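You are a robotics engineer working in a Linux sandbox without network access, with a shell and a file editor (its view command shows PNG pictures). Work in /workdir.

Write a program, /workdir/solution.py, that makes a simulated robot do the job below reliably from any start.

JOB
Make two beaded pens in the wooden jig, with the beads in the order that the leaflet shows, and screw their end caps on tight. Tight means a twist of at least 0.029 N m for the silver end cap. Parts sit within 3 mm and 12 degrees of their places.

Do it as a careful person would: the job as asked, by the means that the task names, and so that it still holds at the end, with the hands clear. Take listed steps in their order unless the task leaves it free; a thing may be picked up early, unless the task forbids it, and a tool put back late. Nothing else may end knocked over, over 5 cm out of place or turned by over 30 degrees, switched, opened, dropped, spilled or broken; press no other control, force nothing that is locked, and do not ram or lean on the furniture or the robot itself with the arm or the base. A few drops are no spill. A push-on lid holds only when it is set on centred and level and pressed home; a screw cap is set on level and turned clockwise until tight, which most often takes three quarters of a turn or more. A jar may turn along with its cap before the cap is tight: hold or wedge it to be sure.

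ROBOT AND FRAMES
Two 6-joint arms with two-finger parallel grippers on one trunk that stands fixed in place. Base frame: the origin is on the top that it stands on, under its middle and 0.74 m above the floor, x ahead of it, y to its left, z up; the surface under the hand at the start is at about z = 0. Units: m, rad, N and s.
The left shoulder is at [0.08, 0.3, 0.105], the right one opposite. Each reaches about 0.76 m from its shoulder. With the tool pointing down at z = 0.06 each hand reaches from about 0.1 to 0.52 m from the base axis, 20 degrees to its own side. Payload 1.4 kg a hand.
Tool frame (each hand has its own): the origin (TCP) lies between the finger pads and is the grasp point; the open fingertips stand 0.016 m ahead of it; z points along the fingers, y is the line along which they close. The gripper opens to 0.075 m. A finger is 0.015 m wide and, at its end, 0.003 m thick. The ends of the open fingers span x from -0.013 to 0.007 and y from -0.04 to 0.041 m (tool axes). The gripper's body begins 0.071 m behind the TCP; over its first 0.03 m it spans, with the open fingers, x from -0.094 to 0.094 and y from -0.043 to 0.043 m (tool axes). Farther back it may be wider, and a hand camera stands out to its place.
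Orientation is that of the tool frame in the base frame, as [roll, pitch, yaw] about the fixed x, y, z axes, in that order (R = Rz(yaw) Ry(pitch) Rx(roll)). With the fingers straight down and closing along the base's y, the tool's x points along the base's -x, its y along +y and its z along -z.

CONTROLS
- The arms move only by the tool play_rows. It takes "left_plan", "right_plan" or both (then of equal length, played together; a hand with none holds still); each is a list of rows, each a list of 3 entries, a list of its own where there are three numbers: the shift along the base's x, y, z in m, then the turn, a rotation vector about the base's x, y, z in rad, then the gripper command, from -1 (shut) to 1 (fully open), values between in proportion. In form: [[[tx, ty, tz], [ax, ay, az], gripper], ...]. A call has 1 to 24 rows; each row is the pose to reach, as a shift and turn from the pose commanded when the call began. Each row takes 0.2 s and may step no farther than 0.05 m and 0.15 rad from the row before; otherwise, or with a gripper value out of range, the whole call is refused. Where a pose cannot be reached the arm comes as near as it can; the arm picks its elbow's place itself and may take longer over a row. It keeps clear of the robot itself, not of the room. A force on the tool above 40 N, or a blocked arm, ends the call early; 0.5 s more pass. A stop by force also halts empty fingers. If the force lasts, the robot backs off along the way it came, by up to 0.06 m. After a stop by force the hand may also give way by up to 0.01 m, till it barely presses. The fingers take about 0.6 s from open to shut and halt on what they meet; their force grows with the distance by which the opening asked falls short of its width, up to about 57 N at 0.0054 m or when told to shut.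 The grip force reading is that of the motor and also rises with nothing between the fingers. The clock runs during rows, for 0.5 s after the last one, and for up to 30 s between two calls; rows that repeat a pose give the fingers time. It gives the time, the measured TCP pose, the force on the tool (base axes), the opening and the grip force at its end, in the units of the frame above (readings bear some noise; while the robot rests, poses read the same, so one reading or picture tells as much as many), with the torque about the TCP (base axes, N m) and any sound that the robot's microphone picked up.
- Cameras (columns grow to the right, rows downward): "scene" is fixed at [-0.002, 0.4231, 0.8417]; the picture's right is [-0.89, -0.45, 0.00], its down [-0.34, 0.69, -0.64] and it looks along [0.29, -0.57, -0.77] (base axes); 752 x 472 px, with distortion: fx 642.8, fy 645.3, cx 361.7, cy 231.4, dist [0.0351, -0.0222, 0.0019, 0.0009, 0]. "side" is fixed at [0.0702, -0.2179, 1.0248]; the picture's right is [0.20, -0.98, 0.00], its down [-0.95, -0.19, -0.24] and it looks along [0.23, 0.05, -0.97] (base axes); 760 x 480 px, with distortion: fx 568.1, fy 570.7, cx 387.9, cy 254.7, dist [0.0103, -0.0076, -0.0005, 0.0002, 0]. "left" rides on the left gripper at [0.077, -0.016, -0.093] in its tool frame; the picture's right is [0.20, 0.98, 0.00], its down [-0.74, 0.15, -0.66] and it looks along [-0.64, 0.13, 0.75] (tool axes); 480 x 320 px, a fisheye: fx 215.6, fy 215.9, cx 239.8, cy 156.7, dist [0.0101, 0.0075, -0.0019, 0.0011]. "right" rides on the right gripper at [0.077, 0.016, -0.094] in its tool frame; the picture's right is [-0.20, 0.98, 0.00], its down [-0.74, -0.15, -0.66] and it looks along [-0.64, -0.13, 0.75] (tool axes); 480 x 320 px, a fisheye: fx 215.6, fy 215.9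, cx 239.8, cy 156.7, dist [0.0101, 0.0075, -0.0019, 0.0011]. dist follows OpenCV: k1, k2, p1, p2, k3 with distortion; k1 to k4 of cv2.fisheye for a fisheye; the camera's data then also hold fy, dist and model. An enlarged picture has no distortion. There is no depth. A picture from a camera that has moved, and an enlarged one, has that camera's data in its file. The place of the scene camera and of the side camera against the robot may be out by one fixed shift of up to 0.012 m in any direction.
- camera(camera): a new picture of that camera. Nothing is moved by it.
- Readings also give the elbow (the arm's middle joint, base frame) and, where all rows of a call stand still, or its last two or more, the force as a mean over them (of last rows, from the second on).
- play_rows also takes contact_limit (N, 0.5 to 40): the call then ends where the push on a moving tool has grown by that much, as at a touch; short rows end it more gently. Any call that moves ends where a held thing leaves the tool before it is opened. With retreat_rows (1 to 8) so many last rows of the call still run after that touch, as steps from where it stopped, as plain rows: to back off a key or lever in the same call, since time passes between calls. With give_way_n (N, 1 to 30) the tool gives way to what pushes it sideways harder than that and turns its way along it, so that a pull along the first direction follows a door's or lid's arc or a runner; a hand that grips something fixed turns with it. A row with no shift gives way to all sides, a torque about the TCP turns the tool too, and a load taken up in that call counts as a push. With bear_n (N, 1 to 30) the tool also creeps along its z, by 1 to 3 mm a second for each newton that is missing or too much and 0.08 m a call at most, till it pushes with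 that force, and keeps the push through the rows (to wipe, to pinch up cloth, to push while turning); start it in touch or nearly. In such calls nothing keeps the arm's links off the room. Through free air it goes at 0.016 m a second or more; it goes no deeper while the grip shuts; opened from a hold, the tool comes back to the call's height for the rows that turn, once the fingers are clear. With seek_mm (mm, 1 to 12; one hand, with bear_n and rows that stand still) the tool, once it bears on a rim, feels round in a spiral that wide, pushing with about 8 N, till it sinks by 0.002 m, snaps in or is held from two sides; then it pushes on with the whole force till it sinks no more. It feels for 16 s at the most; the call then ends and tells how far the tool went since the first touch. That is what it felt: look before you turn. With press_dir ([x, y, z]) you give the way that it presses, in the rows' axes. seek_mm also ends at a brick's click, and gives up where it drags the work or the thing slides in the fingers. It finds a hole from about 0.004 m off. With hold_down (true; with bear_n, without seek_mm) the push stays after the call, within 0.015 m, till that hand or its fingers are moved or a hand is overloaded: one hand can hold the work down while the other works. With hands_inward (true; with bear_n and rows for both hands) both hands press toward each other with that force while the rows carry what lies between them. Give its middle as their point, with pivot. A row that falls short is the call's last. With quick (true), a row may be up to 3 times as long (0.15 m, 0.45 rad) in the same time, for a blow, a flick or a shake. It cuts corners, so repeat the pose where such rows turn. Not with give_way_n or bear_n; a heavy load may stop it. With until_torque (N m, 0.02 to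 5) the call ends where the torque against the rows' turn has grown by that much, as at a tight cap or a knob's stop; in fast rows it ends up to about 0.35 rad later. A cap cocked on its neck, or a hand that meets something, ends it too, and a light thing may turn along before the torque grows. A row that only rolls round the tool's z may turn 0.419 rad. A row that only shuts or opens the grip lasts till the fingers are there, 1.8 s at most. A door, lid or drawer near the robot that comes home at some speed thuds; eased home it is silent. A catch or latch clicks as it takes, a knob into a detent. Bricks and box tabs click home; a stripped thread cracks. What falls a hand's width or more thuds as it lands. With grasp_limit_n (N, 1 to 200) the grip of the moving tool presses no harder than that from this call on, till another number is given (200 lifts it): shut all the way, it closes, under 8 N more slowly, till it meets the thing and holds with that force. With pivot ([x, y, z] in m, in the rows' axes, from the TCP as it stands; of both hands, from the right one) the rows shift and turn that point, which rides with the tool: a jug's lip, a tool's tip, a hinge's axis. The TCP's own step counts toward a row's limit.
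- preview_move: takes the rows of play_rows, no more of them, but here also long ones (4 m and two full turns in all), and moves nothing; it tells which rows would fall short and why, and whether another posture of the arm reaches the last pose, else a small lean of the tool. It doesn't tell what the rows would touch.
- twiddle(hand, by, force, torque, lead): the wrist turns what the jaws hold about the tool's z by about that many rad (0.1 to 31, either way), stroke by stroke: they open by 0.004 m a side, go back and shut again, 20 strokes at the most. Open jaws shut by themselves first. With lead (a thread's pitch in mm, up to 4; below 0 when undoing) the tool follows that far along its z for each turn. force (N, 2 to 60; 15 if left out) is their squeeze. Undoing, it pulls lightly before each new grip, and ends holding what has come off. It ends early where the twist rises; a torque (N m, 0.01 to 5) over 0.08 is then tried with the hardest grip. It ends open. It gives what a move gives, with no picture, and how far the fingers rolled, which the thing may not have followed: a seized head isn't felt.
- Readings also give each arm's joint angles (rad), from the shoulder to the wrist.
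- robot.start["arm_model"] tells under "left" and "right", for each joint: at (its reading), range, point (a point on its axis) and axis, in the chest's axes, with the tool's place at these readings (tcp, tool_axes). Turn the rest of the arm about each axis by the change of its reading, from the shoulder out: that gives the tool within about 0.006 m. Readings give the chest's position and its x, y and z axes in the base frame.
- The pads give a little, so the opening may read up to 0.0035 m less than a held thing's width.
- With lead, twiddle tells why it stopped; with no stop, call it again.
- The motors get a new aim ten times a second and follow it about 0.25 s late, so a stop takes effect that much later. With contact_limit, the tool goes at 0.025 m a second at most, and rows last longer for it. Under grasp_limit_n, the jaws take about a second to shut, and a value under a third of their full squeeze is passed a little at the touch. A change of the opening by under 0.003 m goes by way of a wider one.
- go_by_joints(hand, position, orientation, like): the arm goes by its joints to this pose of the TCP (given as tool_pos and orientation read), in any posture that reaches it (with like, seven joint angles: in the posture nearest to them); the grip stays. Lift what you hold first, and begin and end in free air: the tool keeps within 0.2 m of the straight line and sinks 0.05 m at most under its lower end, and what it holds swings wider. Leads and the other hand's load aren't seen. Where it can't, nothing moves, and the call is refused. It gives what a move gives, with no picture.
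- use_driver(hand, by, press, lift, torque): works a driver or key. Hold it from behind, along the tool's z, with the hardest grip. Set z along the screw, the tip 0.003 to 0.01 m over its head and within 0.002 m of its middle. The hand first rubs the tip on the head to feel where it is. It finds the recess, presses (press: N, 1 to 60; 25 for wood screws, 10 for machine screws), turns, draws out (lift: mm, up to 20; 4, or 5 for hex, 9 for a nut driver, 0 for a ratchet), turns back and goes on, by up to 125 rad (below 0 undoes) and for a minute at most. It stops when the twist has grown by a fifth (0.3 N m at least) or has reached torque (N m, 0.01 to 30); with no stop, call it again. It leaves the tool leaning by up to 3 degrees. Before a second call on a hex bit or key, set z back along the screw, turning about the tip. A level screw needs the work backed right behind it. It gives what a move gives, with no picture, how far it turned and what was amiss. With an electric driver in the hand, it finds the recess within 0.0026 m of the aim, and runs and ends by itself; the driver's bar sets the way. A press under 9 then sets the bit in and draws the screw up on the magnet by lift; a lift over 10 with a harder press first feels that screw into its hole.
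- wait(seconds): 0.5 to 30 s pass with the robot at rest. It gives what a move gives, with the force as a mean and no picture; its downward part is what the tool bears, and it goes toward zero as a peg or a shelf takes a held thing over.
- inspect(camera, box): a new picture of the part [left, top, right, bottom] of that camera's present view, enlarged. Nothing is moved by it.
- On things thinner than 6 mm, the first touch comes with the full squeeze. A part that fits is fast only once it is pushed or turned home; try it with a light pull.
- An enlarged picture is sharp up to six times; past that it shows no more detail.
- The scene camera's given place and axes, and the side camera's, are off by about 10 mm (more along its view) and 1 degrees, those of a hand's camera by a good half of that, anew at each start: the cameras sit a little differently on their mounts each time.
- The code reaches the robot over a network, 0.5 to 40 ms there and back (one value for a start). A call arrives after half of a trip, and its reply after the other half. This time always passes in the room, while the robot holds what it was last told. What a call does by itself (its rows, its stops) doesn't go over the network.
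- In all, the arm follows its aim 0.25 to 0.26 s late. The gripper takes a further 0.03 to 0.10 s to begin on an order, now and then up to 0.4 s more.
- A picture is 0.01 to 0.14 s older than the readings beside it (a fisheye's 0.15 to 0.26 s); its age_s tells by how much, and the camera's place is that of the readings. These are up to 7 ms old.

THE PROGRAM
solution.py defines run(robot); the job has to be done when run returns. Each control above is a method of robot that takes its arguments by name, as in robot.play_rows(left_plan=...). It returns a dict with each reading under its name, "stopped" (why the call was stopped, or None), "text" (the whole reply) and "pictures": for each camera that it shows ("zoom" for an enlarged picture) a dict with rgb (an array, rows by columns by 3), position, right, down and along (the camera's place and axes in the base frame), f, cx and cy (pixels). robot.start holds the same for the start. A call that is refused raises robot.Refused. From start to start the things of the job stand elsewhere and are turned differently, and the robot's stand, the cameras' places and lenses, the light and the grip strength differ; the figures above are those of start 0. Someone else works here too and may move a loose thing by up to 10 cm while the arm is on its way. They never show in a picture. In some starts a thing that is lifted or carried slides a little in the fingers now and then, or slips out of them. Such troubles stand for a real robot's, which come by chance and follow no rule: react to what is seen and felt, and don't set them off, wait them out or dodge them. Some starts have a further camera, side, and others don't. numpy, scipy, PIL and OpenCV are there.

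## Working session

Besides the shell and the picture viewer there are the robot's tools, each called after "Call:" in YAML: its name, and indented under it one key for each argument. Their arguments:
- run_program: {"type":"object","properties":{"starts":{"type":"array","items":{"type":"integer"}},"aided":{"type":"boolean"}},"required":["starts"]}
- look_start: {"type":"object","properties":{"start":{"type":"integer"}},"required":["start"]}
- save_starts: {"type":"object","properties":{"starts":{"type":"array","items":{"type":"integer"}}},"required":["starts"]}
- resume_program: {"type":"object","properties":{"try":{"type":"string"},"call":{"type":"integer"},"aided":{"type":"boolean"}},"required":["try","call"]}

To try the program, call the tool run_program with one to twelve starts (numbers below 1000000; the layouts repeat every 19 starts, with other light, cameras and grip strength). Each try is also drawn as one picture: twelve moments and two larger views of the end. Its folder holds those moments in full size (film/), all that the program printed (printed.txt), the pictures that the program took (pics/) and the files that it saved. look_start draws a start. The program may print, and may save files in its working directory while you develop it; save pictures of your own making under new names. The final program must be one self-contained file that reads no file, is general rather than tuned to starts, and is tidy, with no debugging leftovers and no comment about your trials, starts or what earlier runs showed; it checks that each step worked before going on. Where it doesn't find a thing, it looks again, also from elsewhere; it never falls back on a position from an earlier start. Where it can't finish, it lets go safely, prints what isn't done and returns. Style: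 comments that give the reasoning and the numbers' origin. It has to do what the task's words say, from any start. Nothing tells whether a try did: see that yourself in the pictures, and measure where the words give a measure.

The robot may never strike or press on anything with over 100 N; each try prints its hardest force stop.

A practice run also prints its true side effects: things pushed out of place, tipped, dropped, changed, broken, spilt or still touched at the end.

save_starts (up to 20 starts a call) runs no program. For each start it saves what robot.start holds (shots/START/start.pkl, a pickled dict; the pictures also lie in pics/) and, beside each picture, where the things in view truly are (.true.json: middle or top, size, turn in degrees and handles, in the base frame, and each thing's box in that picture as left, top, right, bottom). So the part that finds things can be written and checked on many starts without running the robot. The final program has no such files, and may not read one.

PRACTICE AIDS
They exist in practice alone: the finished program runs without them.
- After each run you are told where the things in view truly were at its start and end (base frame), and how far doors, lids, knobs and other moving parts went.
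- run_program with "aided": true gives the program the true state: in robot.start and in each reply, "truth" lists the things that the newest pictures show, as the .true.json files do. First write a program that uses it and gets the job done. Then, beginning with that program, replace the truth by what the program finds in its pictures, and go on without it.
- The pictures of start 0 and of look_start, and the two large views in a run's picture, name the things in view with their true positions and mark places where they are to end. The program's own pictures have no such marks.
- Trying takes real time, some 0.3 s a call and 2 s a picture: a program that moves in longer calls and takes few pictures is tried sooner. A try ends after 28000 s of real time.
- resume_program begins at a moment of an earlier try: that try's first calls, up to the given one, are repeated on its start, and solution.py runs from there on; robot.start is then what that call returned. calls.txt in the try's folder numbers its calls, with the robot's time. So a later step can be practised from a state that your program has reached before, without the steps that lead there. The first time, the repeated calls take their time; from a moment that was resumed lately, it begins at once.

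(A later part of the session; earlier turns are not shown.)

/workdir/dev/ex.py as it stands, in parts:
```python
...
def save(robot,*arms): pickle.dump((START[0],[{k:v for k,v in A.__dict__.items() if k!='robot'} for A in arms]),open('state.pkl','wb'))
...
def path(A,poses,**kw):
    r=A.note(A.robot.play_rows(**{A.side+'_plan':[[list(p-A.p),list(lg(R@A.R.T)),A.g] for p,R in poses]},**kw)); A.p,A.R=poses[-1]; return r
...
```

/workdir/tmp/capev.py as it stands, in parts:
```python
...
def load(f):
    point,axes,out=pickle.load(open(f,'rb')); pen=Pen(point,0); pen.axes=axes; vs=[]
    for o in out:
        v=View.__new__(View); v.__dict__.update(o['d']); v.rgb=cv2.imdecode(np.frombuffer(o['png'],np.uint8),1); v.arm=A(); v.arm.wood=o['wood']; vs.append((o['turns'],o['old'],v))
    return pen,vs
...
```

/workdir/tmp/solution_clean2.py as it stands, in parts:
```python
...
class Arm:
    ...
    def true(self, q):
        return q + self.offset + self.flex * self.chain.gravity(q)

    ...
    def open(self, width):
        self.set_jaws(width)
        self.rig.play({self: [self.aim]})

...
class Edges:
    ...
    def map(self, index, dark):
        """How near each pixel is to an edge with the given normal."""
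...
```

```bash
cd /workdir && sed -n 1,700p solution.py
```

```text
"""Make two beaded pens in the jig: blanks, purple, daisy, yellow and pink beads, end caps.

The arms read several degrees wrong and their joints stick, so the program first calibrates them against the
beads that lie on the table, and maps the table from the same pictures. Then it fits every part under the eyes
of both hand cameras: one hand carries the part, the other watches from the side. Each step checks its result;
after a failure the next step is chosen anew from what is known, if need be after another look over the table.

Lengths are in metres and angles in radians; MM turns millimetres into metres.
A "share" is how much of a thing's outline was found in a picture: about 0.8 for a thing in plain view, and
under 0.3 by chance. A "cost" ranks postures: about 1 for a mild drawback, and 30 or more for a collision.
"""
import copy
import itertools
from collections import Counter, namedtuple
from functools import cached_property

import cv2
import numpy as np
from scipy import ndimage
from scipy.sparse.csgraph import shortest_path
from scipy.spatial import cKDTree
from scipy.spatial.transform import Rotation

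MM = 0.001
EX, EY, UP = np.eye(3)


class Trouble(Exception):
    """A step did not work out; it is tried again, in another way if there is one."""


class Lost(Trouble):
    """Something is not where it was thought to be; the table has to be looked over again."""


# ---------------------------------------------------------------- geometry

def norm(v):
    return np.linalg.norm(v, axis=-1)


def unit(v):
    return np.asarray(v, float) / (norm(v)[..., None] + 1e-12)


def turn(vector):
    return Rotation.from_rotvec(vector).as_matrix()


def turn_of(matrix):
    return Rotation.from_matrix(matrix).as_rotvec()


def heading(yaw):
    return np.array([np.cos(yaw), np.sin(yaw), 0.0])


def bearing(v):
    return np.arctan2(v[..., 1], v[..., 0])


def wrap(angle):
    return (angle + np.pi) % (2 * np.pi) - np.pi


def level(v):
    return np.asarray(v) * [1.0, 1.0, 0.0]


def attitude(yaw, tilt, bank=0.0):
    """Tool axes with the fingers leaning by tilt from straight down toward the heading yaw, and sideways by bank."""
    return turn(UP * yaw) @ turn(-EY * tilt) @ np.diag([-1.0, 1.0, -1.0]) @ turn(EX * bank)


def frame_about(axis, toward=EX):
    """Axes whose z is the given one and whose x lies as near to `toward` as it can."""
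    z = unit(axis)
    y = np.cross(z, toward)
    y = unit(y if norm(y) > 0.1 else np.cross(z, np.roll(toward, 1)))
    return np.column_stack([np.cross(y, z), y, z])


class Chain:
    """Kinematics of one arm, for one posture or a stack of them."""

    JOINTS = [0, 1, 3, 4, 5, 6]     # of the seven angles that are read, the third is a dummy

    def __init__(self, start, side):
        model = start["arm_model"][side]
        chest, axes = np.array(start["chest position"]), np.array(start["chest axes"])
        self.rest = np.array(model["at"])[self.JOINTS]
        self.low, self.high = np.array(model["range"])[self.JOINTS].T
        self.low[2] = 0.42      # the arm is stretched out at 0.38, and cannot be steered about there
        self.points = np.array(model["point"])[self.JOINTS] @ axes + chest
        self.axes = unit(np.array(model["axis"])[self.JOINTS] @ axes)
        self.tcp = np.array(model["tcp"]) @ axes + chest
        self.tool = turn(turn_of((np.array(model["tool_axes"]) @ axes).T))
        self.skew = np.array([np.cross(np.eye(3), a) for a in self.axes])
        self.base = level(self.points[0])

    def moved(self, shift, lean):
        """The same arm on a base that is shifted and leans."""
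        other, R = copy.copy(self), turn(lean)
        other.points, other.tcp = ((p - self.base) @ R.T + self.base + shift for p in (self.points, self.tcp))
        other.axes, other.tool, other.skew = self.axes @ R.T, R @ self.tool, R @ self.skew @ R.T
        return other

    def forward(self, q):
        """TCP, tool axes, and each joint's place and axis."""
        angle = (np.asarray(q) - self.rest)[..., None, None]
        step = np.eye(3) + np.sin(angle) * self.skew + (1 - np.cos(angle)) * (self.skew @ self.skew)
        R, at = step[..., 0, :, :], np.broadcast_to(self.points[0], np.shape(q)[:-1] + (3,))
        places, axes = [at], [R @ self.axes[0]]
        for j in range(1, 6):
            at = at + R @ (self.points[j] - self.points[j - 1])
            R = R @ step[..., j, :, :]
            places.append(at)
            axes.append(R @ self.axes[j])
        return at + R @ (self.tcp - self.points[5]), R @ self.tool, np.stack(places, -2), np.stack(axes, -2)

    def pose(self, q):
        return self.forward(q)[:2]

    def jacobian(self, q, point=np.zeros(3)):
        """Pose of a point of the tool, and its shift and turn for each joint."""
        p, R, places, axes = self.forward(q)
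        p = p + R @ point
        return p, R, np.concatenate([np.cross(axes, p[..., None, :] - places), axes], -1).swapaxes(-1, -2)

    def solve(self, p, R, low, high, seed=None):
        """Postures between low and high that come nearest to a stack of poses, and which of them get there."""
        p, R = np.reshape(p, (-1, 3)), np.reshape(R, (-1, 3, 3))
        q = np.tile(self.rest if seed is None else seed, (len(p), 1))
        if seed is None:
            # The first joint aims at the wrist; the last makes up the rest of the heading.
            wrist = p + R @ (self.tool.T @ (self.points[5] - self.tcp + 0.055 * UP))
            swing = wrap(bearing(wrist - self.base) - bearing(self.points[5] - self.base))
            roll = wrap(bearing(R[:, :, 1]) - bearing(self.tool[:, 1]) - swing)
            q[:, 0] += swing * np.sign(self.axes[0, 2])
            q[:, 5] += roll * np.sign(self.axes[5, 2])
        weight, live = np.array([1, 1, 1, 0.1, 0.1, 0.1]), np.arange(len(p))
        q, reached = np.clip(q, low, high), np.zeros(len(p), bool)
        for _ in range(25):
            now, axes, J = self.jacobian(q[live])
            error = np.c_[p[live] - now, turn_of(R[live] @ axes.swapaxes(1, 2))] * weight
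            reached[live] = norm(error) < 1e-5
            Jt, free = (J * weight[:, None]).swapaxes(1, 2), True
            for _ in range(2):
                # Joints that the step would take past their ends are left out of it.
                Jt = Jt * free
                step = np.linalg.solve(Jt @ Jt.swapaxes(1, 2) + 1e-5 * np.eye(6), Jt @ error[..., None])[..., 0]
                free = np.where(step > 0, q[live] < high, q[live] > low)[..., None]
            q[live] = np.clip(q[live] + step * 0.4 / np.maximum(np.abs(step).max(1, keepdims=True), 0.4), low, high)
            live = live[np.abs(step).max(1) > 1e-5]
            if not len(live):
                break
        return q, reached

    def gravity(self, q):
        """Gravity's torque on each joint (kg m), for rough masses of upper arm, forearm and hand."""
        p, R, places, axes = self.forward(q)
        lumps = ((1.3, (places[..., 1, :] + places[..., 2, :]) / 2, 2),
                 (1.0, (places[..., 2, :] + places[..., 3, :]) / 2, 3),
                 (1.0, p + R @ [-0.04, 0.0, -0.14], 6))
        return sum(mass * (np.cross(at[..., None, :] - places, -UP) * axes).sum(-1) * (np.arange(6) < borne)
                   for mass, at, borne in lumps)


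# ---------------------------------------------------------------- pictures

class View:
    """One picture of a hand camera, placed by the arm's calibration."""

    def __init__(self, arm, picture):
        self.arm, self.q, self.width = arm, arm.q, arm.width
        self.rgb = np.ascontiguousarray(picture["rgb"])
        self.size = np.array(self.rgb.shape[1::-1])
        self.focal = np.array([picture["f"], picture.get("fy", picture["f"])])
        self.centre = np.array([picture["cx"], picture["cy"]])
        self.fisheye = picture["dist"] if picture.get("model") == "fisheye" else None
        self.place()

    def place(self):
        self.tcp, self.tool = self.arm.pose(self.q)
        self.eye, self.axes = self.arm.camera(self.q)

    @cached_property
    def edges(self):
        return Edges(self, self.rgb)

    def only(self, colour):
        """The same view with the edges of one strong colour alone, which is the darker side."""
        other, share = copy.copy(self), np.clip(share_of(self.tint(), colour), 0, 1)
        other.edges = Edges(self, np.dstack([200 * (1 - share)] * 3))
        return other

    @property
    def grid(self):
        return np.dstack(np.meshgrid(*map(np.arange, self.size)))

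    @cached_property
    def logs(self):
        """log(red / green), log(blue / green) and log(green) of each pixel."""
        r, g, b = cv2.split(np.log(cv2.GaussianBlur(self.rgb.astype(np.float32), (0, 0), 0.7) + 4))
        return np.dstack([r - g, b - g, g])

    def tint(self):
        return self.logs - self.arm.wood

    def bend(self, angle):
        k, t = self.fisheye, angle * angle
        return angle * (1 + t * (k[0] + t * (k[1] + t * (k[2] + t * k[3]))))

    def pixel(self, d):
        """Where a direction, given in the camera's axes, shows."""
        if self.fisheye is None:
            return d[..., :2] / np.maximum(d[..., 2:], 1e-6) * self.focal + self.centre
        off = norm(d[..., :2])[..., None] + 1e-12
        return d[..., :2] / off * self.bend(np.arctan2(off, d[..., 2:])) * self.focal + self.centre

    def project(self, points):
        return self.pixel((np.asarray(points) - self.eye) @ self.axes)

    def direction(self, pixels):
        """The direction of pixels in the camera's axes."""
        xy = (np.asarray(pixels, float) - self.centre) / self.focal
        if self.fisheye is None:
            return unit(np.concatenate([xy, np.ones_like(xy[..., :1])], -1))
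        angle = bent = norm(xy)[..., None] + 1e-12
        for _ in range(6):
            angle = angle * bent / self.bend(angle)
        return np.concatenate([xy / bent * np.sin(angle), np.cos(angle)], -1)

    def ray(self, pixels):
        return self.direction(pixels) @ self.axes.T

    def on_plane(self, pixels, height):
        ray = self.ray(pixels)
        return self.eye + ray * (height - self.eye[2]) / np.minimum(ray[..., 2:], -1e-3)

    def holds(self, pixels, border=1):
        return ((pixels >= border) & (pixels <= self.size - 1 - border)).all(-1)

    def sample(self, image, pixels):
        pixels = np.asarray(pixels, np.float32)
        flat = pixels if pixels.ndim == 3 else pixels[None]
        out = cv2.remap(image, flat, None, cv2.INTER_LINEAR, borderMode=cv2.BORDER_REPLICATE)
        return out if pixels.ndim == 3 else out[0]


# ---------------------------------------------------------------- the arms

OPEN = 0.075
ROW_SHIFT, ROW_TURN = 0.045, 0.14       # a little under the limits of one row
ROWS_PER_CALL = 20                      # keeps a call's whole turn under half a circle
PLAY = np.array([2.5, 0.4, 0.2, 0.4, 1.3, 0.4]) / 1000      # each link trails its motor by so much
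FRICTION = np.array([4, 8, 5.5, 4.5, 4.5, 4.5]) / 1000      # and each motor its command
FEW_JOINTS = [list(c) for count in (1, 2, 3) for c in itertools.combinations(range(5), count)]


class Arm:
    """One arm. Postures named q are the motors' readings less their play; `true` corrects them."""

    def __init__(self, rig, side):
        self.rig, self.side = rig, side
        start = rig.robot.start
        self.chain = Chain(start, side)
        self.q = self.chain.rest
        self.note(start)
        self.aim, self.jaws = self.q, 1.0
        p, R = self.chain.pose(self.q)
        picture = start["pictures"][side]
        axes = np.column_stack([picture["right"], picture["down"], picture["along"]])
        self.mount = R.T @ (np.array(picture["position"]) - p), turn(turn_of(R.T @ axes))
        self.correct(np.zeros(24))
        self.wide = View(self, picture)
        self.lag = np.array([-FRICTION, FRICTION])
        self.wood = None        # the table's colour to this camera
        self.clear = None       # the pixels of its wide picture that the open hand leaves free
        self.grip = None
        self.barred = []        # postures that it could not get to, or saw too little from

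    def correct(self, errors):
        """Take on the joints' offsets and flex under gravity, and the shift and turn of camera and base."""
        self.errors, self.offset, self.flex = errors, errors[:6], errors[6:12]
        self.lens, self.lens_axes = self.mount[0] + errors[12:15], turn(errors[15:18]) @ self.mount[1]
        self.model = self.chain.moved(errors[18:21], errors[21:])

    def note(self, reply):
        """Fuse the joint angles (rounded to 1 mrad) with the pose (0.1 mm and 0.8 mrad of noise)."""
        q = np.array(reply[self.side + "_joint angles"])[Chain.JOINTS]
        p, R, J = self.chain.jacobian(q)
        read = Rotation.from_euler("xyz", reply[self.side + "_orientation"]).as_matrix()
        weight = 1 / np.repeat([0.1 * MM, 0.0008], 3)
        miss = np.r_[reply[self.side + "_tool_pos"] - p, turn_of(read @ R.T)] * weight
        self.motors = q + np.linalg.lstsq(np.r_[J * weight[:, None], np.eye(6) / 0.00035],
                                          np.r_[miss, np.zeros(6)], rcond=None)[0]
        self.q = np.clip(self.q, self.motors - PLAY, self.motors + PLAY)
        self.width = reply[self.side + "_gripper_width"]

    def true(self, q):
        return q + self.offset + self.flex * self.chain.gravity(q)

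    def reading(self, true):
        """What the motors read in a true posture."""
        q = true - self.offset
        return q - self.flex * self.chain.gravity(q - self.flex * self.chain.gravity(q))

    def pose(self, q=None):
        return self.model.pose(self.true(self.q if q is None else q))

    def postures(self, p, R, near=None):
        """Postures for a stack of true poses, and which of them can be taken."""
        low, high = self.chain.low + 0.03, self.chain.high - 0.03
        error = self.true(self.chain.rest) - self.chain.rest
        true, reached = self.model.solve(p, R, low + error, high + error, None if near is None else self.true(near))
        return np.clip(self.reading(true), low - 0.02, high + 0.02), reached & (self.leeway(self.reading(true)) > 0.01)

    def dread(self, q):
        """A cost for postures near those that did not serve."""
        return sum(8.0 * (np.abs(q - barred).max(-1) < 0.25) for barred in self.barred)

    def leeway(self, q):
        return np.minimum(q - self.chain.low, self.chain.high - q).min(-1)

    def camera(self, q=None):
        p, R = self.pose(q)
        return p + R @ self.lens, R @ self.lens_axes

    def look(self):
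        self.rig.settle()
        return View(self, self.rig.robot.camera(camera=self.side)["pictures"][self.side])

    def enlarge(self, centre, half):
        """An enlarged picture about a pixel of the wide one."""
        self.rig.settle()
        centre = np.clip(np.round(centre), half, self.wide.size - half)
        box = [int(v) for v in np.r_[centre - half, centre + half]]
< truncated lines 339-395 >
...  def line(self, goal, attitude=None, point=np.zeros(3), pace=12 * MM, **options):
        """Move a point of the tool straight to the goal, by about `pace` a row."""
        p, R = self.pose()
        start, swing = p + R @ point, np.zeros(3) if attitude is None else turn_of(attitude @ R.T)
        count = int(max(norm(goal - start) / pace, norm(swing) / 0.1)) + 1
        share = np.arange(1, count + 1)[:, None] / count
        axes = turn(share * swing) @ R
        return self.follow(self.postures(start + share * (goal - start) - axes @ point, axes, self.q)[0], **options)

    def shift(self, by, **options):
        return self.line(self.pose()[0] + by, **options)

    def step(self, change):
        """Turn some joints by a little; the others are commanded to the middle of their dead band."""
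        before, moved = self.motors, change != 0
        way = (change > 0).astype(int), np.arange(6)
        aim = np.where(moved, self.q + change + np.sign(change) * PLAY + self.lag[way], before + self.lag.mean(0))
        self.rig.play({self: [aim]})
        return aim - self.motors, self.motors - before

    def nudge(self, point, goal, across, upright, tries=7):
        """Bring a point of the tool to the goal within the given distances.

        A joint that is moved at all lands about 1.2 mrad off, so each step moves as few as will do.
        """
        unit_miss = np.array([across, across, upright, 0.03, 0.03, 0.03])
        for _ in range(tries):
            p, _, J = self.model.jacobian(self.true(self.q), point)
            miss, J = np.r_[goal - p, 0, 0, 0] / unit_miss, J / unit_miss[:, None]
            if norm(miss[:2]) < 1 and abs(miss[2]) < 1:
                return
            options = []
            for joints in FEW_JOINTS + [list(range(6))]:
                change = np.zeros(6)
                change[joints] = np.linalg.lstsq(J[:, joints], miss, rcond=None)[0]
                options.append((norm(miss - J @ change) ** 2 + (J[:3, joints] ** 2).sum() * 0.0012 ** 2, change))
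            change = min(options, key=lambda option: option[0])[1]
            trailed, crept = self.step(change)
            for j in range(6):
                if change[j]:
                    way = int(change[j] > 0)
                    self.lag[way, j] += 0.15 * (np.clip(trailed[j], -0.02, 0.02) - self.lag[way, j])
                elif abs(crept[j]) > 0.001:
                    self.lag[:, j] -= 0.15 * np.clip(crept[j], -0.01, 0.01)

    def dip_line(self, point):
        """How a point of the tool moves for each metre that the shoulder alone lowers it, and the joint's turn."""
        way = self.model.jacobian(self.true(self.q), point)[2][:3, 1]
        return -way / way[2], -1 / way[2]

    def dip(self, point, depth):
        """Lower the tool by the shoulder alone, which strays least."""
        self.step(np.eye(6)[1] * depth * self.dip_line(point)[1])

    def set_jaws(self, width):
        """Have the fingers go to this opening with the next move."""
        self.jaws = float(np.clip(2 * width / OPEN - 1, -1, 1))

    def open(self, width):
        self.set_jaws(width)
        self.rig.play({self: [self.aim]})

    def shut(self, force):
        self.jaws = -1.0
        self.rig.play({self: [self.aim]}, grasp_limit_n=force)

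    def mind_load(self):
        """Fingers that have lost their load open again, since they may have shut on a rod."""
        if self.grip and self.width < 4 * MM:
            grip, self.grip = self.grip, None
            self.open(grip.width + 10 * MM)
            raise Lost("the load has slipped out of the fingers")

    def anchor(self):
        """Rows count from the commanded pose, which no reading tells; going by joints sets it."""
        p, R = self.chain.pose(self.motors)
        self.aim = self.motors
        try:
            self.rig.note(self.rig.robot.go_by_joints(
                hand=self.side, position=p.tolist(), orientation=Rotation.from_matrix(R).as_euler("xyz").tolist()))
        except self.rig.robot.Refused:
            pass


class Rig:
    """Both arms and the calls that move them."""

    def __init__(self, robot):
        self.robot = robot
        self.arms = [Arm(self, side) for side in ("left", "right")]
        self.still = True

    def other(self, arm):
        return self.arms[arm is self.arms[0]]

    def note(self, reply):
        for arm in self.arms:
            arm.note(reply)
        self.still = False
        return reply

    def settle(self):
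        """A picture is up to 0.26 s old, and the arm is only just at rest when a move ends."""
        if not self.still:
            self.note(self.robot.wait(seconds=0.5))
            self.still = True
            for arm in self.arms:
                arm.mind_load()

    def play(self, plans, **options):
        """Move each arm through its waypoints. Returns whether one was stopped or fell short."""
        plans = {arm: arm.rows_to(waypoints) for arm, waypoints in plans.items()}
        length = max(map(len, plans.values()))
        for first in range(0, length, ROWS_PER_CALL):
            call = {}
            for arm, rows in plans.items():
                rows = (rows + rows[-1:] * (length - len(rows)))[first:first + ROWS_PER_CALL]
                call[arm.side + "_plan"], arm.aim = arm.plan(rows), rows[-1]
            reply = self.note(self.robot.play_rows(**call, **options))
            stopped = reply["stopped"] or any(arm.astray() for arm in plans)
            for arm in plans if stopped else ():
                arm.anchor()
            for arm in self.arms:
                arm.mind_load()
            if stopped:
                return True
        return False


# ---------------------------------------------------------------- shapes and their outlines

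def ring(radius, height, count=48):
    angle = np.arange(count) * 2 * np.pi / count
    return np.column_stack([radius * np.cos(angle), radius * np.sin(angle), np.full(count, height)])


class Kind:
    """A kind of small part: a body of revolution about its bore, measured in pictures (mm)."""

    def __init__(self, name, profile, colour=None):
        self.name, self.colour = name, colour
        profile = np.array(profile) * MM
        self.body = np.concatenate([ring(r, z) for r, z in profile])
        self.radius, self.height = profile[:, 0].max(), np.ptp(profile[:, 1])


def bulge(diameter, height, end):
    """Profile of a bead whose side is an arc from end face to end face."""
    sag = (diameter - end) / 2
    arc = (height ** 2 / 4 + sag ** 2) / (2 * sag)
    return [(diameter / 2 - arc + np.sqrt(arc ** 2 - z ** 2), z) for z in np.linspace(-height / 2, height / 2, 13)]


# Colours are log(red / green) and log(blue / green) less those of the table, which cancels a camera's cast.
GREY, BOARD = (-0.12, 0.24), (-0.28, 0.24)
PURPLE = Kind("purple bead", bulge(18, 14.8, 9.2), (0.08, 0.95))
DAISY = Kind("daisy bead", bulge(20.9, 17.8, 10.3))
YELLOW = Kind("yellow bead", bulge(15, 14.1, 12.6), (0.02, -0.85))
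PINK = Kind("pink bead", bulge(15.9, 12.6, 9.3), (0.52, 0.62))
CAP = Kind("end cap", [(6.4, -6.5), (6.3, 3.0), (5.3, 5.1), (3.2, 6.0), (0.1, 6.5)])
BEADS = (PURPLE, DAISY, YELLOW, PINK)       # the leaflet's order, from the barrel up
UNDER = dict(zip(BEADS + (CAP,), (None,) + BEADS))
BORE, CHAMFER = 2 * MM, 1.0 * MM            # a bore's radius, and how far down its straight part begins

# A blank from its point up: a cone, a six-sided barrel 11 mm across the flats, and the rod for the beads.
SHOULDER, BARREL_TOP, PEN_LENGTH, ROD = 13 * MM, 88 * MM, 153 * MM, 1.5 * MM
BARREL_MIDDLE = (SHOULDER + BARREL_TOP) / 2
FLAT, BARREL, HOLE = 5.5 * MM, 6.2 * MM, 6.8 * MM       # from the axis to a flat, a corner, and a hole's corner
CAP_SEAT = 150 * MM                         # where the mouth of a loose cap rests on the thread
SEAT = 5 * MM                               # the height of the point in the rack and in the jig

# A finger as two convex pieces, in tool axes, with y counted outward from the face of its pad.
PAD_CORNER = np.array([7, 0, 15]) * MM
FINGER_TIP = np.array([(7, 0, 15), (-4.5, 0, 15), (-20, 0, -2), (7, 0, -12), (7, 1, 15.6), (7, 2.2, 16),
                       (7, 3.3, 15.4), (-4.5, 2.3, 15.4), (7, 9, -12), (-24, 4, -6)]) * MM
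FINGER_ROOT = np.array([(7, 0, -12), (7, 9, -12), (-20, 0, -2), (-24, 4, -6), (-53, 0, -36), (-53, 12, -36),
                        (7, 0, -60), (7, 38, -50), (-100, 0, -58), (-100, 20, -58)]) * MM


def on_finger(points, side, width):
    return points * [1, side, 1] + EY * side * width / 2


def hull(pixels):
    return cv2.convexHull(np.asarray(pixels, np.float32))[:, 0].astype(float)


def trace(corners, closed=True, step=3.0):
    """An outline: rows of x, y and the normal, evenly along a line; outward for a hull."""
    corners = np.r_[corners, corners[:1]] if closed else corners
    legs = np.diff(corners, axis=0)
    run = np.r_[0, np.cumsum(norm(legs))]
    at = np.arange(step / 2, run[-1], step)
    leg = np.searchsorted(run, at) - 1
    along = unit(legs[leg])
    return np.c_[corners[leg] + along * (at - run[leg])[:, None], along[:, 1], -along[:, 0]]


def outside(outline, covers, margin=3.0):
    """The part of an outline that none of the convex covers hides."""
    for corners in covers:
        along = unit(np.roll(corners, -1, 0) - corners)
        normal = np.c_[along[:, 1], -along[:, 0]]
        outline = outline[(outline[:, :2] @ normal.T - (corners * normal).sum(1)).max(1) > margin]
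    return outline


def finger_covers(view, tcp, tool, width, sides=(-1, 1)):
    return [hull(view.project(tcp + on_finger(piece, side, width) @ tool.T))
            for side in sides for piece in (FINGER_TIP, FINGER_ROOT)]


def part_outline(view, kind, centre, axis=UP, mouth=True):
    """The silhouette of a part and, if an open end faces the camera, the mouth of its bore."""
    axes = frame_about(axis)
    outline = trace(hull(view.project(centre + kind.body @ axes.T)))
    facing = unit(view.eye - centre) @ axis
    if mouth and (facing < -0.25 or facing > 0.25 and kind is not CAP):
        circle = ring(BORE, np.sign(facing) * (kind.height / 2 - CHAMFER))
        outline = np.r_[outline, trace(hull(view.project(centre + circle @ axes.T)))]
    return outline


def shaft_outline(view, low, high, ends=(False, False)):
    """The two sides of a prism between two rings of points, and those of its ends that are free."""
    rings = [view.project(points) for points in (low, high)]
    middles = [pixels.mean(0) for pixels in rings]
    outline = trace(hull(np.concatenate(rings)))
    along = outline[:, 2:] @ unit(middles[1] - middles[0])
    return outline[(np.abs(along) < 0.12) | (along < 0) & ends[0] | (along > 0) & ends[1]]


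Fit = namedtuple("Fit", "pixel scale turn share")


class Edges:
    """The edges of a picture, and the fitting of outlines to them."""

    BINS = 16
    FAINT = 0.008       # a relative slope of brightness (per px) a little above the wood's grain

    def __init__(self, view, image):
        self.size = view.size
        image = cv2.GaussianBlur(image.astype(np.float32), (0, 0), 1.4)
        light = cv2.blur(image, (41, 41)) + 20
        gx, gy = (cv2.Sobel(image, -1, *order, scale=1 / 8) / light for order in ((1, 0), (0, 1)))
        a, b = (gx * gx - gy * gy).mean(2), 2 * (gx * gy).mean(2)
        slope, angle = np.sqrt(np.hypot(a, b)), np.arctan2(b, a) / 2
        normal = np.dstack([np.cos(angle), np.sin(angle)])
        normal *= np.where(normal[..., 0] * gx.sum(2) + normal[..., 1] * gy.sum(2) < 0, -1, 1)[..., None]
        grid = view.grid
        ahead, behind = view.sample(slope, grid + normal), view.sample(slope, grid - normal)
        crest = (slope > ahead) & (slope >= behind) & (slope > self.FAINT / 2)
        slope, ahead, behind = slope[crest], ahead[crest], behind[crest]
        self.cells, self.normals = grid[crest], normal[crest]
        self.points = self.cells + self.normals * ((ahead - behind) / (4 * slope - 2 * ahead - 2 * behind))[:, None]
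        self.weights = slope ** 2 / (slope ** 2 + self.FAINT ** 2)
        self.tree = cKDTree(np.c_[self.points, 6 * self.normals])
        self.maps = {}

    def map(self, index, dark):
        """How near each pixel is to an edge with the given normal."""
        key = (index % (self.BINS if dark else self.BINS // 2), dark)
        if key not in self.maps:
            agree = self.normals @ heading(index * 2 * np.pi / self.BINS)[:2]
            image = np.zeros(self.size[::-1], np.float32)
            image[self.cells[:, 1], self.cells[:, 0]] = \
                self.weights * np.clip(((agree if dark else np.abs(agree)) - 0.88) / 0.07, 0, 1)
            self.maps[key] = cv2.GaussianBlur(cv2.dilate(image, np.ones((3, 3))), (0, 0), 0.9)
        return self.maps[key]

    def votes(self, outline, reach, dark):
        """The share of the outline that lies on edges, for each shift up to reach."""
        total = np.zeros((2 * reach + 1, 2 * reach + 1), np.float32)
        bins = np.round(bearing(outline[:, 2:]) * self.BINS / (2 * np.pi)).astype(int)
        for (x, y), index in zip(np.round(outline[:, :2]).astype(int) - reach, bins):
            patch = self.map(index, dark)[max(y, 0):max(y + len(total), 0), max(x, 0):max(x + len(total), 0)]
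            total[max(-y, 0):, max(-x, 0):][:patch.shape[0], :patch.shape[1]] += patch
        return total / len(outline)

    def nearest(self, outline, dark):
        """For each point of an outline, how far along its normal the nearest like edge is, and its weight."""
        found = [self.tree.query(outline * [1, 1, 6 * sign, 6 * sign]) for sign in ((1,) if dark else (1, -1))]
        index = np.choose(np.argmin([f[0] for f in found], 0), [f[1] for f in found])
        gap = self.points[index] - outline[:, :2]
        agree = np.abs((self.normals[index] * outline[:, 2:]).sum(1))
        return (gap * outline[:, 2:]).sum(1), self.weights[index] * (agree > 0.9) * (norm(gap) < 4)

    def fit(self, outline, anchor, reach, grow=0.0, swing=0.0, dark=False):
        """Shift the outline onto the edges, scaling and turning it about the anchor within grow and swing.

        With dark, the inside has to be the darker side. Returns the anchor's new place, the scale,
        the turn, and the share of the outline that was found (0 to 1).
        """
        outline = outline[((outline[:, :2] >= 3) & (outline[:, :2] <= self.size - 4)).all(1)]
        if len(outline) < 8 or len(self.points) < 8:
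            return Fit(anchor, 1.0, 0.0, 0.0)
        spot, normal = (outline[:, :2] - anchor) @ [1, 1j], outline[:, 2:] @ [1, 1j]
        extent, reach = np.abs(spot).max(), int(reach)

        def placed(shift, warp):
            rows = np.c_[spot * np.exp(warp) + shift, normal * np.exp(1j * warp.imag)]
            return rows.view(float) + np.r_[anchor, 0, 0]

        def tried(limit):
            return np.linspace(-limit, limit, 1 + 2 * int(limit * extent / 3 + 0.7)) * (limit * extent > 0.9)
```

```bash
cd /workdir && python3 - <<'E'
import json,glob
for s in range(19):
    names={}
    for f in sorted(glob.glob(f'shots/{s}/pics/*.true.json')):
        for t in json.load(open(f))['things']:
            if 'leaf' in t['name'] or 'jig' in t['name'] or 'rack' in t['name']:
                names.setdefault(t['name'],[]).append((f.split('_')[-1][:-10],t.get('box'),t.get('centre')))
    print(s,names, sorted(set(t['name'] for f in glob.glob(f'shots/{s}/pics/*.true.json') for t in json.load(open(f))['things'] if 'bead' in t['name'] or 'cap' in t['name'])))
E
python3 - <<'E'
from PIL import Image
import glob
ims=[Image.open(f'/workdir/shots/{s}/pics/000_scene.png').convert('RGB') for s in range(19)]
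W,H=376,236
m=Image.new('RGB',(W*5,H*4))
for i,im in enumerate(ims): m.paste(im.resize((W,H),Image.LANCZOS),((i%5)*W,(i//5)*H))
m.save('/workdir/tmp/m.png')
E
```

```text
0 {} ['black daisy bead', 'pink round bead', 'purple round bead', 'silver end cap', 'yellow drum bead']
1 {'pen blank rack': [('left', [100, 94, 218, 193], [0.479, 0.22, 0.02]), ('right', None, [0.479, 0.22, 0.02]), ('scene', [163, 101, 253, 148], [0.479, 0.22, 0.02]), ('side', [497, 248, 572, 312], [0.479, 0.22, 0.02])]} ['bead board', 'black daisy bead', 'pink round bead', 'purple round bead', 'silver end cap', 'yellow drum bead']
2 {'pen blank rack': [('left', [112, 119, 225, 183], [0.494, 0.222, 0.02]), ('right', [473, 101, 490, 144], [0.494, 0.222, 0.02]), ('scene', [499, 162, 546, 232], [0.494, 0.222, 0.02]), ('side', [180, 278, 233, 365], [0.494, 0.222, 0.02])]} ['bead board', 'black daisy bead', 'pink round bead', 'purple round bead', 'silver end cap', 'yellow drum bead']
3 {'pen blank rack': [('left', [95, 119, 208, 213], [0.51, 0.205, 0.02]), ('right', [481, 120, 490, 143], [0.51, 0.205, 0.02]), ('scene', [94, 259, 189, 324], [0.51, 0.205, 0.02]), ('side', [468, 382, 552, 436], [0.51, 0.205, 0.02])]} ['bead board', 'black daisy bead', 'pink round bead', 'purple round bead', 'silver end cap', 'yellow drum bead']
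4 {} ['bead board', 'black daisy bead', 'pink round bead', 'purple round bead', 'silver end cap', 'yellow drum bead']
5 {} ['bead board', 'black daisy bead', 'pink round bead', 'purple round bead', 'silver end cap', 'yellow drum bead']
6 {'pen blank rack': [('left', [66, 82, 193, 163], [0.464, 0.191, 0.02]), ('right', [471, 77, 489, 120], [0.464, 0.191, 0.02]), ('scene', [128, 285, 226, 354], [0.464, 0.191, 0.02]), ('side', [525, 182, 593, 273], [0.464, 0.191, 0.02])]} ['bead board', 'black daisy bead', 'pink round bead', 'purple round bead', 'silver end cap', 'yellow drum bead']
7 {} ['bead board', 'black daisy bead', 'pink round bead', 'purple round bead', 'silver end cap', 'yellow drum bead']
8 {} ['bead board', 'black daisy bead', 'pink round bead', 'purple round bead', 'silver end cap', 'yellow drum bead']
9 {} ['bead board', 'black daisy bead', 'pink round bead', 'purple round bead', 'silver end cap', 'yellow drum bead']
10 {'pen blank rack': [('left', [47, 21, 185, 151], [0.415, 0.163, 0.02]), ('right', [479, 78, 485, 89], [0.415, 0.163, 0.02]), ('scene', [187, 392, 200, 407], [0.415, 0.163, 0.02]), ('side', [261, 211, 334, 261], [0.415, 0.163, 0.02])], 'leaflet': [('left', [-5, 61, 95, 282], [0.518, -0.167, 0.133]), ('right', [152, 58, 486, 404], [0.518, -0.167, 0.133]), ('scene', [194, 52, 447, 308], [0.518, -0.167, 0.133]), ('side', [337, 53, 566, 225], [0.518, -0.167, 0.133])]} ['black daisy bead', 'pink round bead', 'purple round bead', 'silver end cap', 'yellow drum bead']
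11 {'pen blank rack': [('left', [232, 98, 350, 174], [0.437, 0.293, 0.02]), ('right', None, [0.437, 0.293, 0.02]), ('scene', [105, 331, 191, 445], [0.437, 0.293, 0.02]), ('side', [187, 221, 262, 277], [0.437, 0.293, 0.02])], 'leaflet': [('left', [-9, 86, 229, 374], [0.589, 0.01, 0.133]), ('right', [294, 85, 488, 386], [0.589, 0.01, 0.133]), ('scene', [-30, 59, 153, 369], [0.589, 0.01, 0.133]), ('side', [147, -2, 399, 196], [0.589, 0.01, 0.133])]} ['bead board', 'black daisy bead', 'pink round bead', 'purple round bead', 'silver end cap', 'yellow drum bead']
12 {'pen blank rack': [('left', [38, 4, 186, 118], [0.395, 0.16, 0.02]), ('right', [471, 70, 487, 102], [0.395, 0.16, 0.02]), ('scene', [185, 250, 286, 318], [0.395, 0.16, 0.02]), ('side', [246, 140, 336, 194], [0.395, 0.16, 0.02])]} ['black daisy bead', 'pink round bead', 'purple round bead', 'silver end cap', 'yellow drum bead']
13 {'pen blank rack': [('left', [153, 70, 280, 173], [0.456, 0.27, 0.02]), ('right', None, [0.456, 0.27, 0.02]), ('scene', [364, 45, 414, 125], [0.456, 0.27, 0.02]), ('side', [94, 300, 235, 386], [0.456, 0.27, 0.02])]} ['bead board', 'black daisy bead', 'pink round bead', 'purple round bead', 'silver end cap', 'yellow drum bead']
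14 {} ['bead board', 'black daisy bead', 'pink round bead', 'purple round bead', 'silver end cap', 'yellow drum bead']
15 {'pen blank rack': [('left', [80, 46, 214, 160], [0.434, 0.193, 0.02]), ('right', None, [0.434, 0.193, 0.02]), ('scene', [150, 161, 238, 217], [0.434, 0.193, 0.02]), ('side', [316, 166, 370, 225], [0.434, 0.193, 0.02])], 'leaflet': [('left', [-7, 82, 74, 247], [0.546, -0.234, 0.133]), ('right', [132, 69, 487, 395], [0.546, -0.234, 0.133]), ('scene', [238, -14, 502, 120], [0.546, -0.234, 0.133]), ('side', [428, 98, 720, 359], [0.546, -0.234, 0.133])]} ['bead board', 'black daisy bead', 'pink round bead', 'purple round bead', 'silver end cap', 'yellow drum bead']
16 {'pen blank rack': [('left', [101, 110, 220, 193], [0.487, 0.219, 0.02]), ('right', [482, 124, 490, 144], [0.487, 0.219, 0.02]), ('scene', [210, 235, 275, 267], [0.487, 0.219, 0.02]), ('side', [297, 439, 355, 498], [0.487, 0.219, 0.02])]} ['bead board', 'black daisy bead', 'pink round bead', 'purple round bead', 'silver end cap', 'yellow drum bead']
17 {} ['bead board', 'black daisy bead', 'pink round bead', 'purple round bead', 'silver end cap', 'yellow drum bead']
18 {'pen blank rack': [('left', [125, 96, 251, 197], [0.48, 0.252, 0.02]), ('right', None, [0.48, 0.252, 0.02]), ('scene', [321, 397, 383, 468], [0.48, 0.252, 0.02]), ('side', [243, 168, 311, 220], [0.48, 0.252, 0.02])]} ['bead board', 'black daisy bead', 'pink round bead', 'purple round bead', 'silver end cap', 'yellow drum bead']
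```

View /workdir/tmp/m.png

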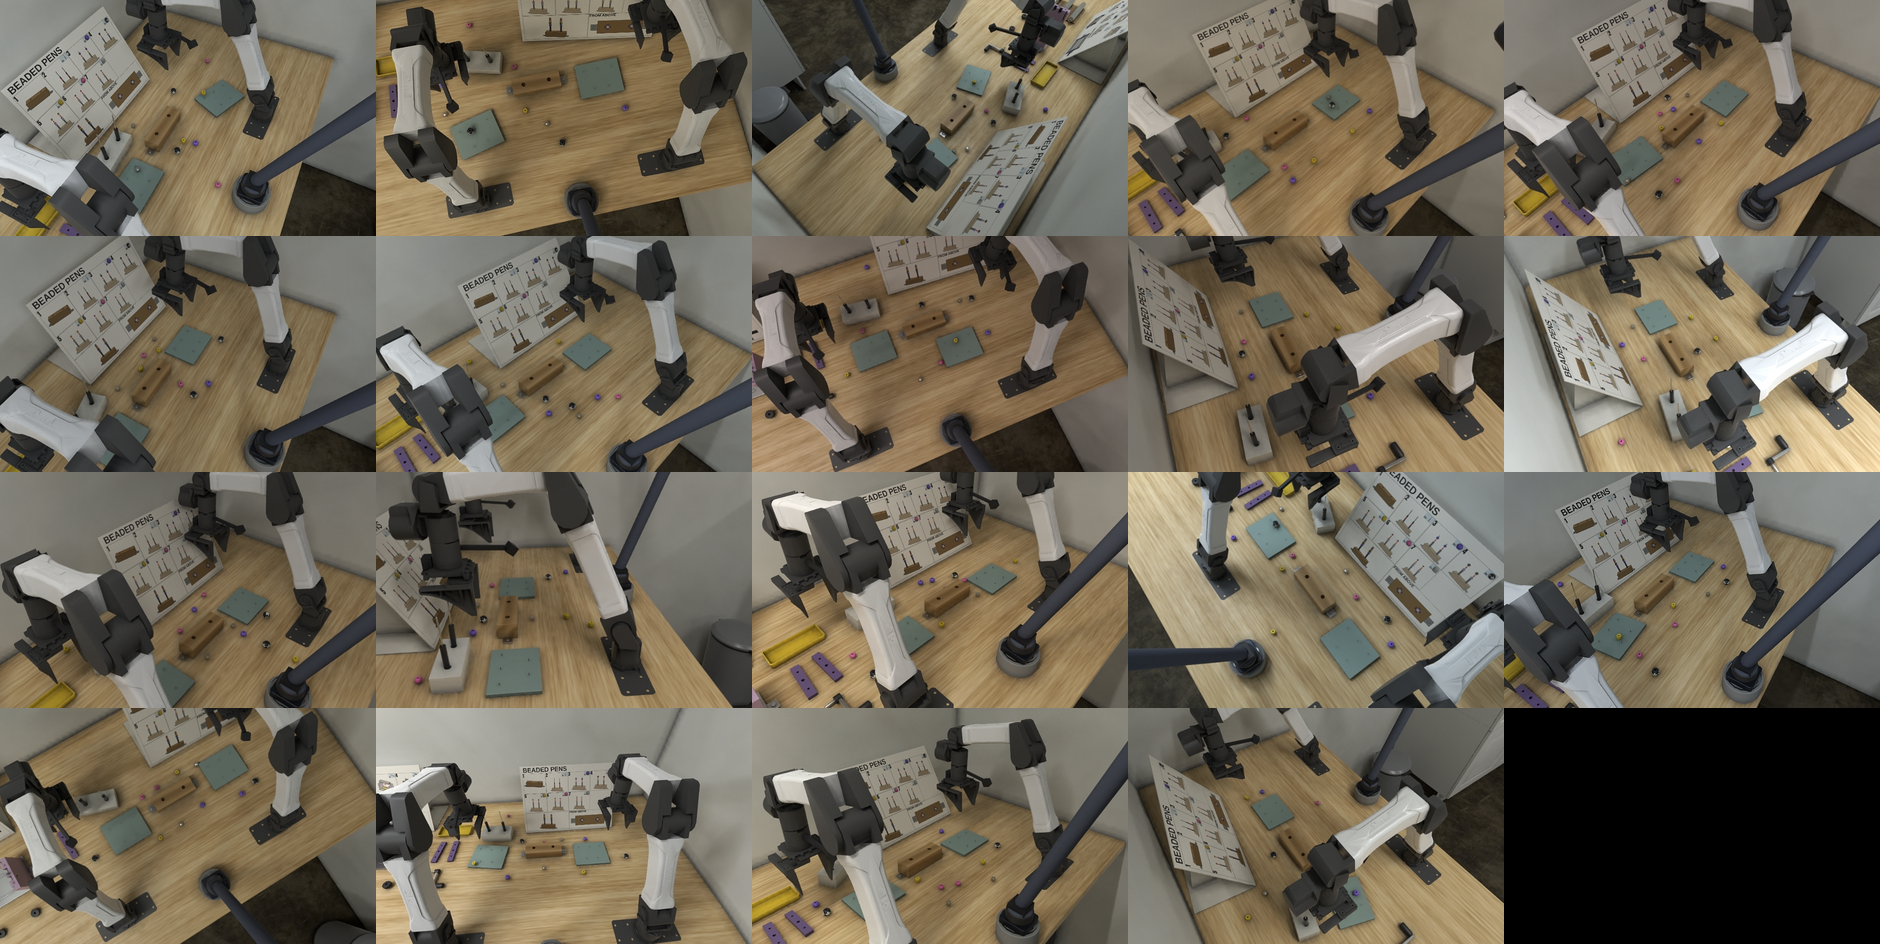

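```bash
cd /workdir && ls runs/066_start307/pics | head -30; ls runs/066_start307/pics | wc -l; ls runs | awk -F_start '{print $2%19}' | sort -n | uniq -c | tr '\n' ' '; grep -n "leaflet\|Leaflet" src/*.py | head -40
```

```text
000_left.json
000_left.png
000_right.json
000_right.png
000_scene.json
000_scene.png
000_side.json
000_side.png
007_zoom.json
007_zoom.png
008_zoom.json
008_zoom.png
011_zoom.json
011_zoom.png
012_zoom.json
012_zoom.png
016_zoom.json
016_zoom.png
017_zoom.json
017_zoom.png
018_zoom.json
018_zoom.png
019_zoom.json
019_zoom.png
022_zoom.json
022_zoom.png
023_zoom.json
023_zoom.png
024_zoom.json
024_zoom.png
486
     37 0      10 1      14 2       5 3       7 4       4 5       6 6      23 7       3 8       3 9       8 10       5 11       3 12      19 13       9 14       6 15       5 16       2 17       4 18 src/c_shape.py:34:BEADS = (PURPLE, DAISY, YELLOW, PINK)       # the leaflet's order, from the barrel up
src/e_scene.py:144:def find_leaflet(views, jig):
src/e_scene.py:145:    """The leaflet's points. Its foot is a straight edge of known length behind the jig, with table before it."""
src/h_survey.py:115:        leaflet = find_leaflet(views, jig)
src/h_survey.py:119:        screens = [leaflet[leaflet[:, 2] > 0.015][::7]] + blocks
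src/h_survey.py:135:        known = [leaflet] + blocks + [[part.centre] for part in self.parts]
src/h_survey.py:136:        self.space.fix(leaflet, jig_points, find_clutter(views, low, known, screens))
```

View /workdir/shots/0/pics/000_scene.png

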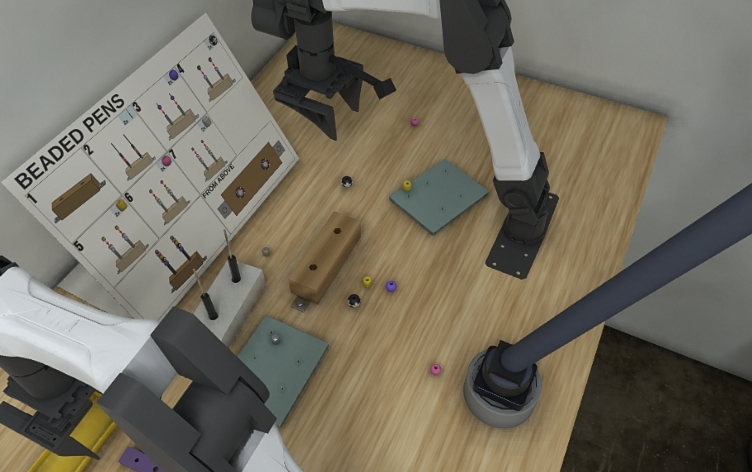

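```bash
cd /workdir && cat > tmp/leaf.py <<'E'
import cv2,numpy as np,glob,json,sys,os
im=cv2.imread('shots/0/pics/000_scene.png')
W,H=620,440
src=np.float32([(3,181),(207,13),(298,160),(140,345)])
H0=cv2.getPerspectiveTransform(src,np.float32([(0,0),(W,0),(W,H),(0,H)]))
ref=cv2.warpPerspective(im,H0,(W,H),flags=cv2.INTER_CUBIC)
sift=cv2.AffineFeature_create(cv2.SIFT_create(contrastThreshold=0.02),maxTilt=2)
def g(i): return cv2.createCLAHE(2,(4,4)).apply(cv2.cvtColor(i,cv2.COLOR_BGR2GRAY))
s1=cv2.SIFT_create(contrastThreshold=0.01)
kr,dr=s1.detectAndCompute(g(ref),None)
def undist(f):
    i=cv2.imread(f); j=json.load(open(f[:-4]+'.json'))
    if j.get('model')=='fisheye':
        K=np.array([[j['f'],0,j['cx']],[0,j['fy'],j['cy']],[0,0,1]])
        P=np.array([[220,0,500],[0,220,350],[0,0,1.]])
        m=cv2.fisheye.initUndistortRectifyMap(K,np.array(j['dist']),np.eye(3),P,(1000,700),cv2.CV_32FC1)
        return cv2.remap(i,*m,cv2.INTER_CUBIC)
    return cv2.resize(i,None,fx=1.6,fy=1.6,interpolation=cv2.INTER_CUBIC)
def rect(f):
    i=undist(f)
    k,d=sift.detectAndCompute(g(i),None)
    fl=cv2.FlannBasedMatcher(dict(algorithm=1,trees=4),dict(checks=48))
    ms=[m for mm in fl.knnMatch(dr,d,k=3) for m in mm[:2] if m.distance<260]
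    if len(ms)<10: return 0,None
    a=np.float32([k[m.trainIdx].pt for m in ms]); b=np.float32([kr[m.queryIdx].pt for m in ms])
    Hm,ok=cv2.findHomography(a,b,cv2.USAC_MAGSAC,4,maxIters=20000)
    if Hm is None: return 0,None
    n=len({tuple(np.round(p/6)) for p in b[ok[:,0]>0]})
    return n,cv2.warpPerspective(i,Hm,(W,H),flags=cv2.INTER_CUBIC)
def one(d):
    out=sorted([rect(f) for f in sorted(glob.glob(d+'/pics/000_*.png')) if 'left' not in f],key=lambda t:-t[0])
    o=out[0][1] if out[0][1] is not None else ref*0
    o=cv2.resize(o,(465,330),interpolation=cv2.INTER_AREA)
    o=np.clip(o*(200/max(np.percentile(o,85),1)),0,255).astype(np.uint8)
    cv2.putText(o,os.path.basename(d)[-9:]+' n%d'%out[0][0],(290,28),0,0.6,(0,0,255),2)
    return o
if __name__=='__main__':
    from multiprocessing import Pool
    ds=sys.argv[1:]
    cv2.setNumThreads(1)
    with Pool(4) as p: os_=p.map(one,ds)
    while len(os_)%4: os_.append(os_[0]*0)
    cv2.imwrite('tmp/m.png',np.vstack([np.hstack(os_[i:i+4]) for i in range(0,len(os_),4)]))
E
time timeout 550 python3 tmp/leaf.py $(for i in $(seq 0 18); do echo shots/$i; done)
```

```text
real	1m59.904s
user	3m0.968s
sys	0m31.402s
```

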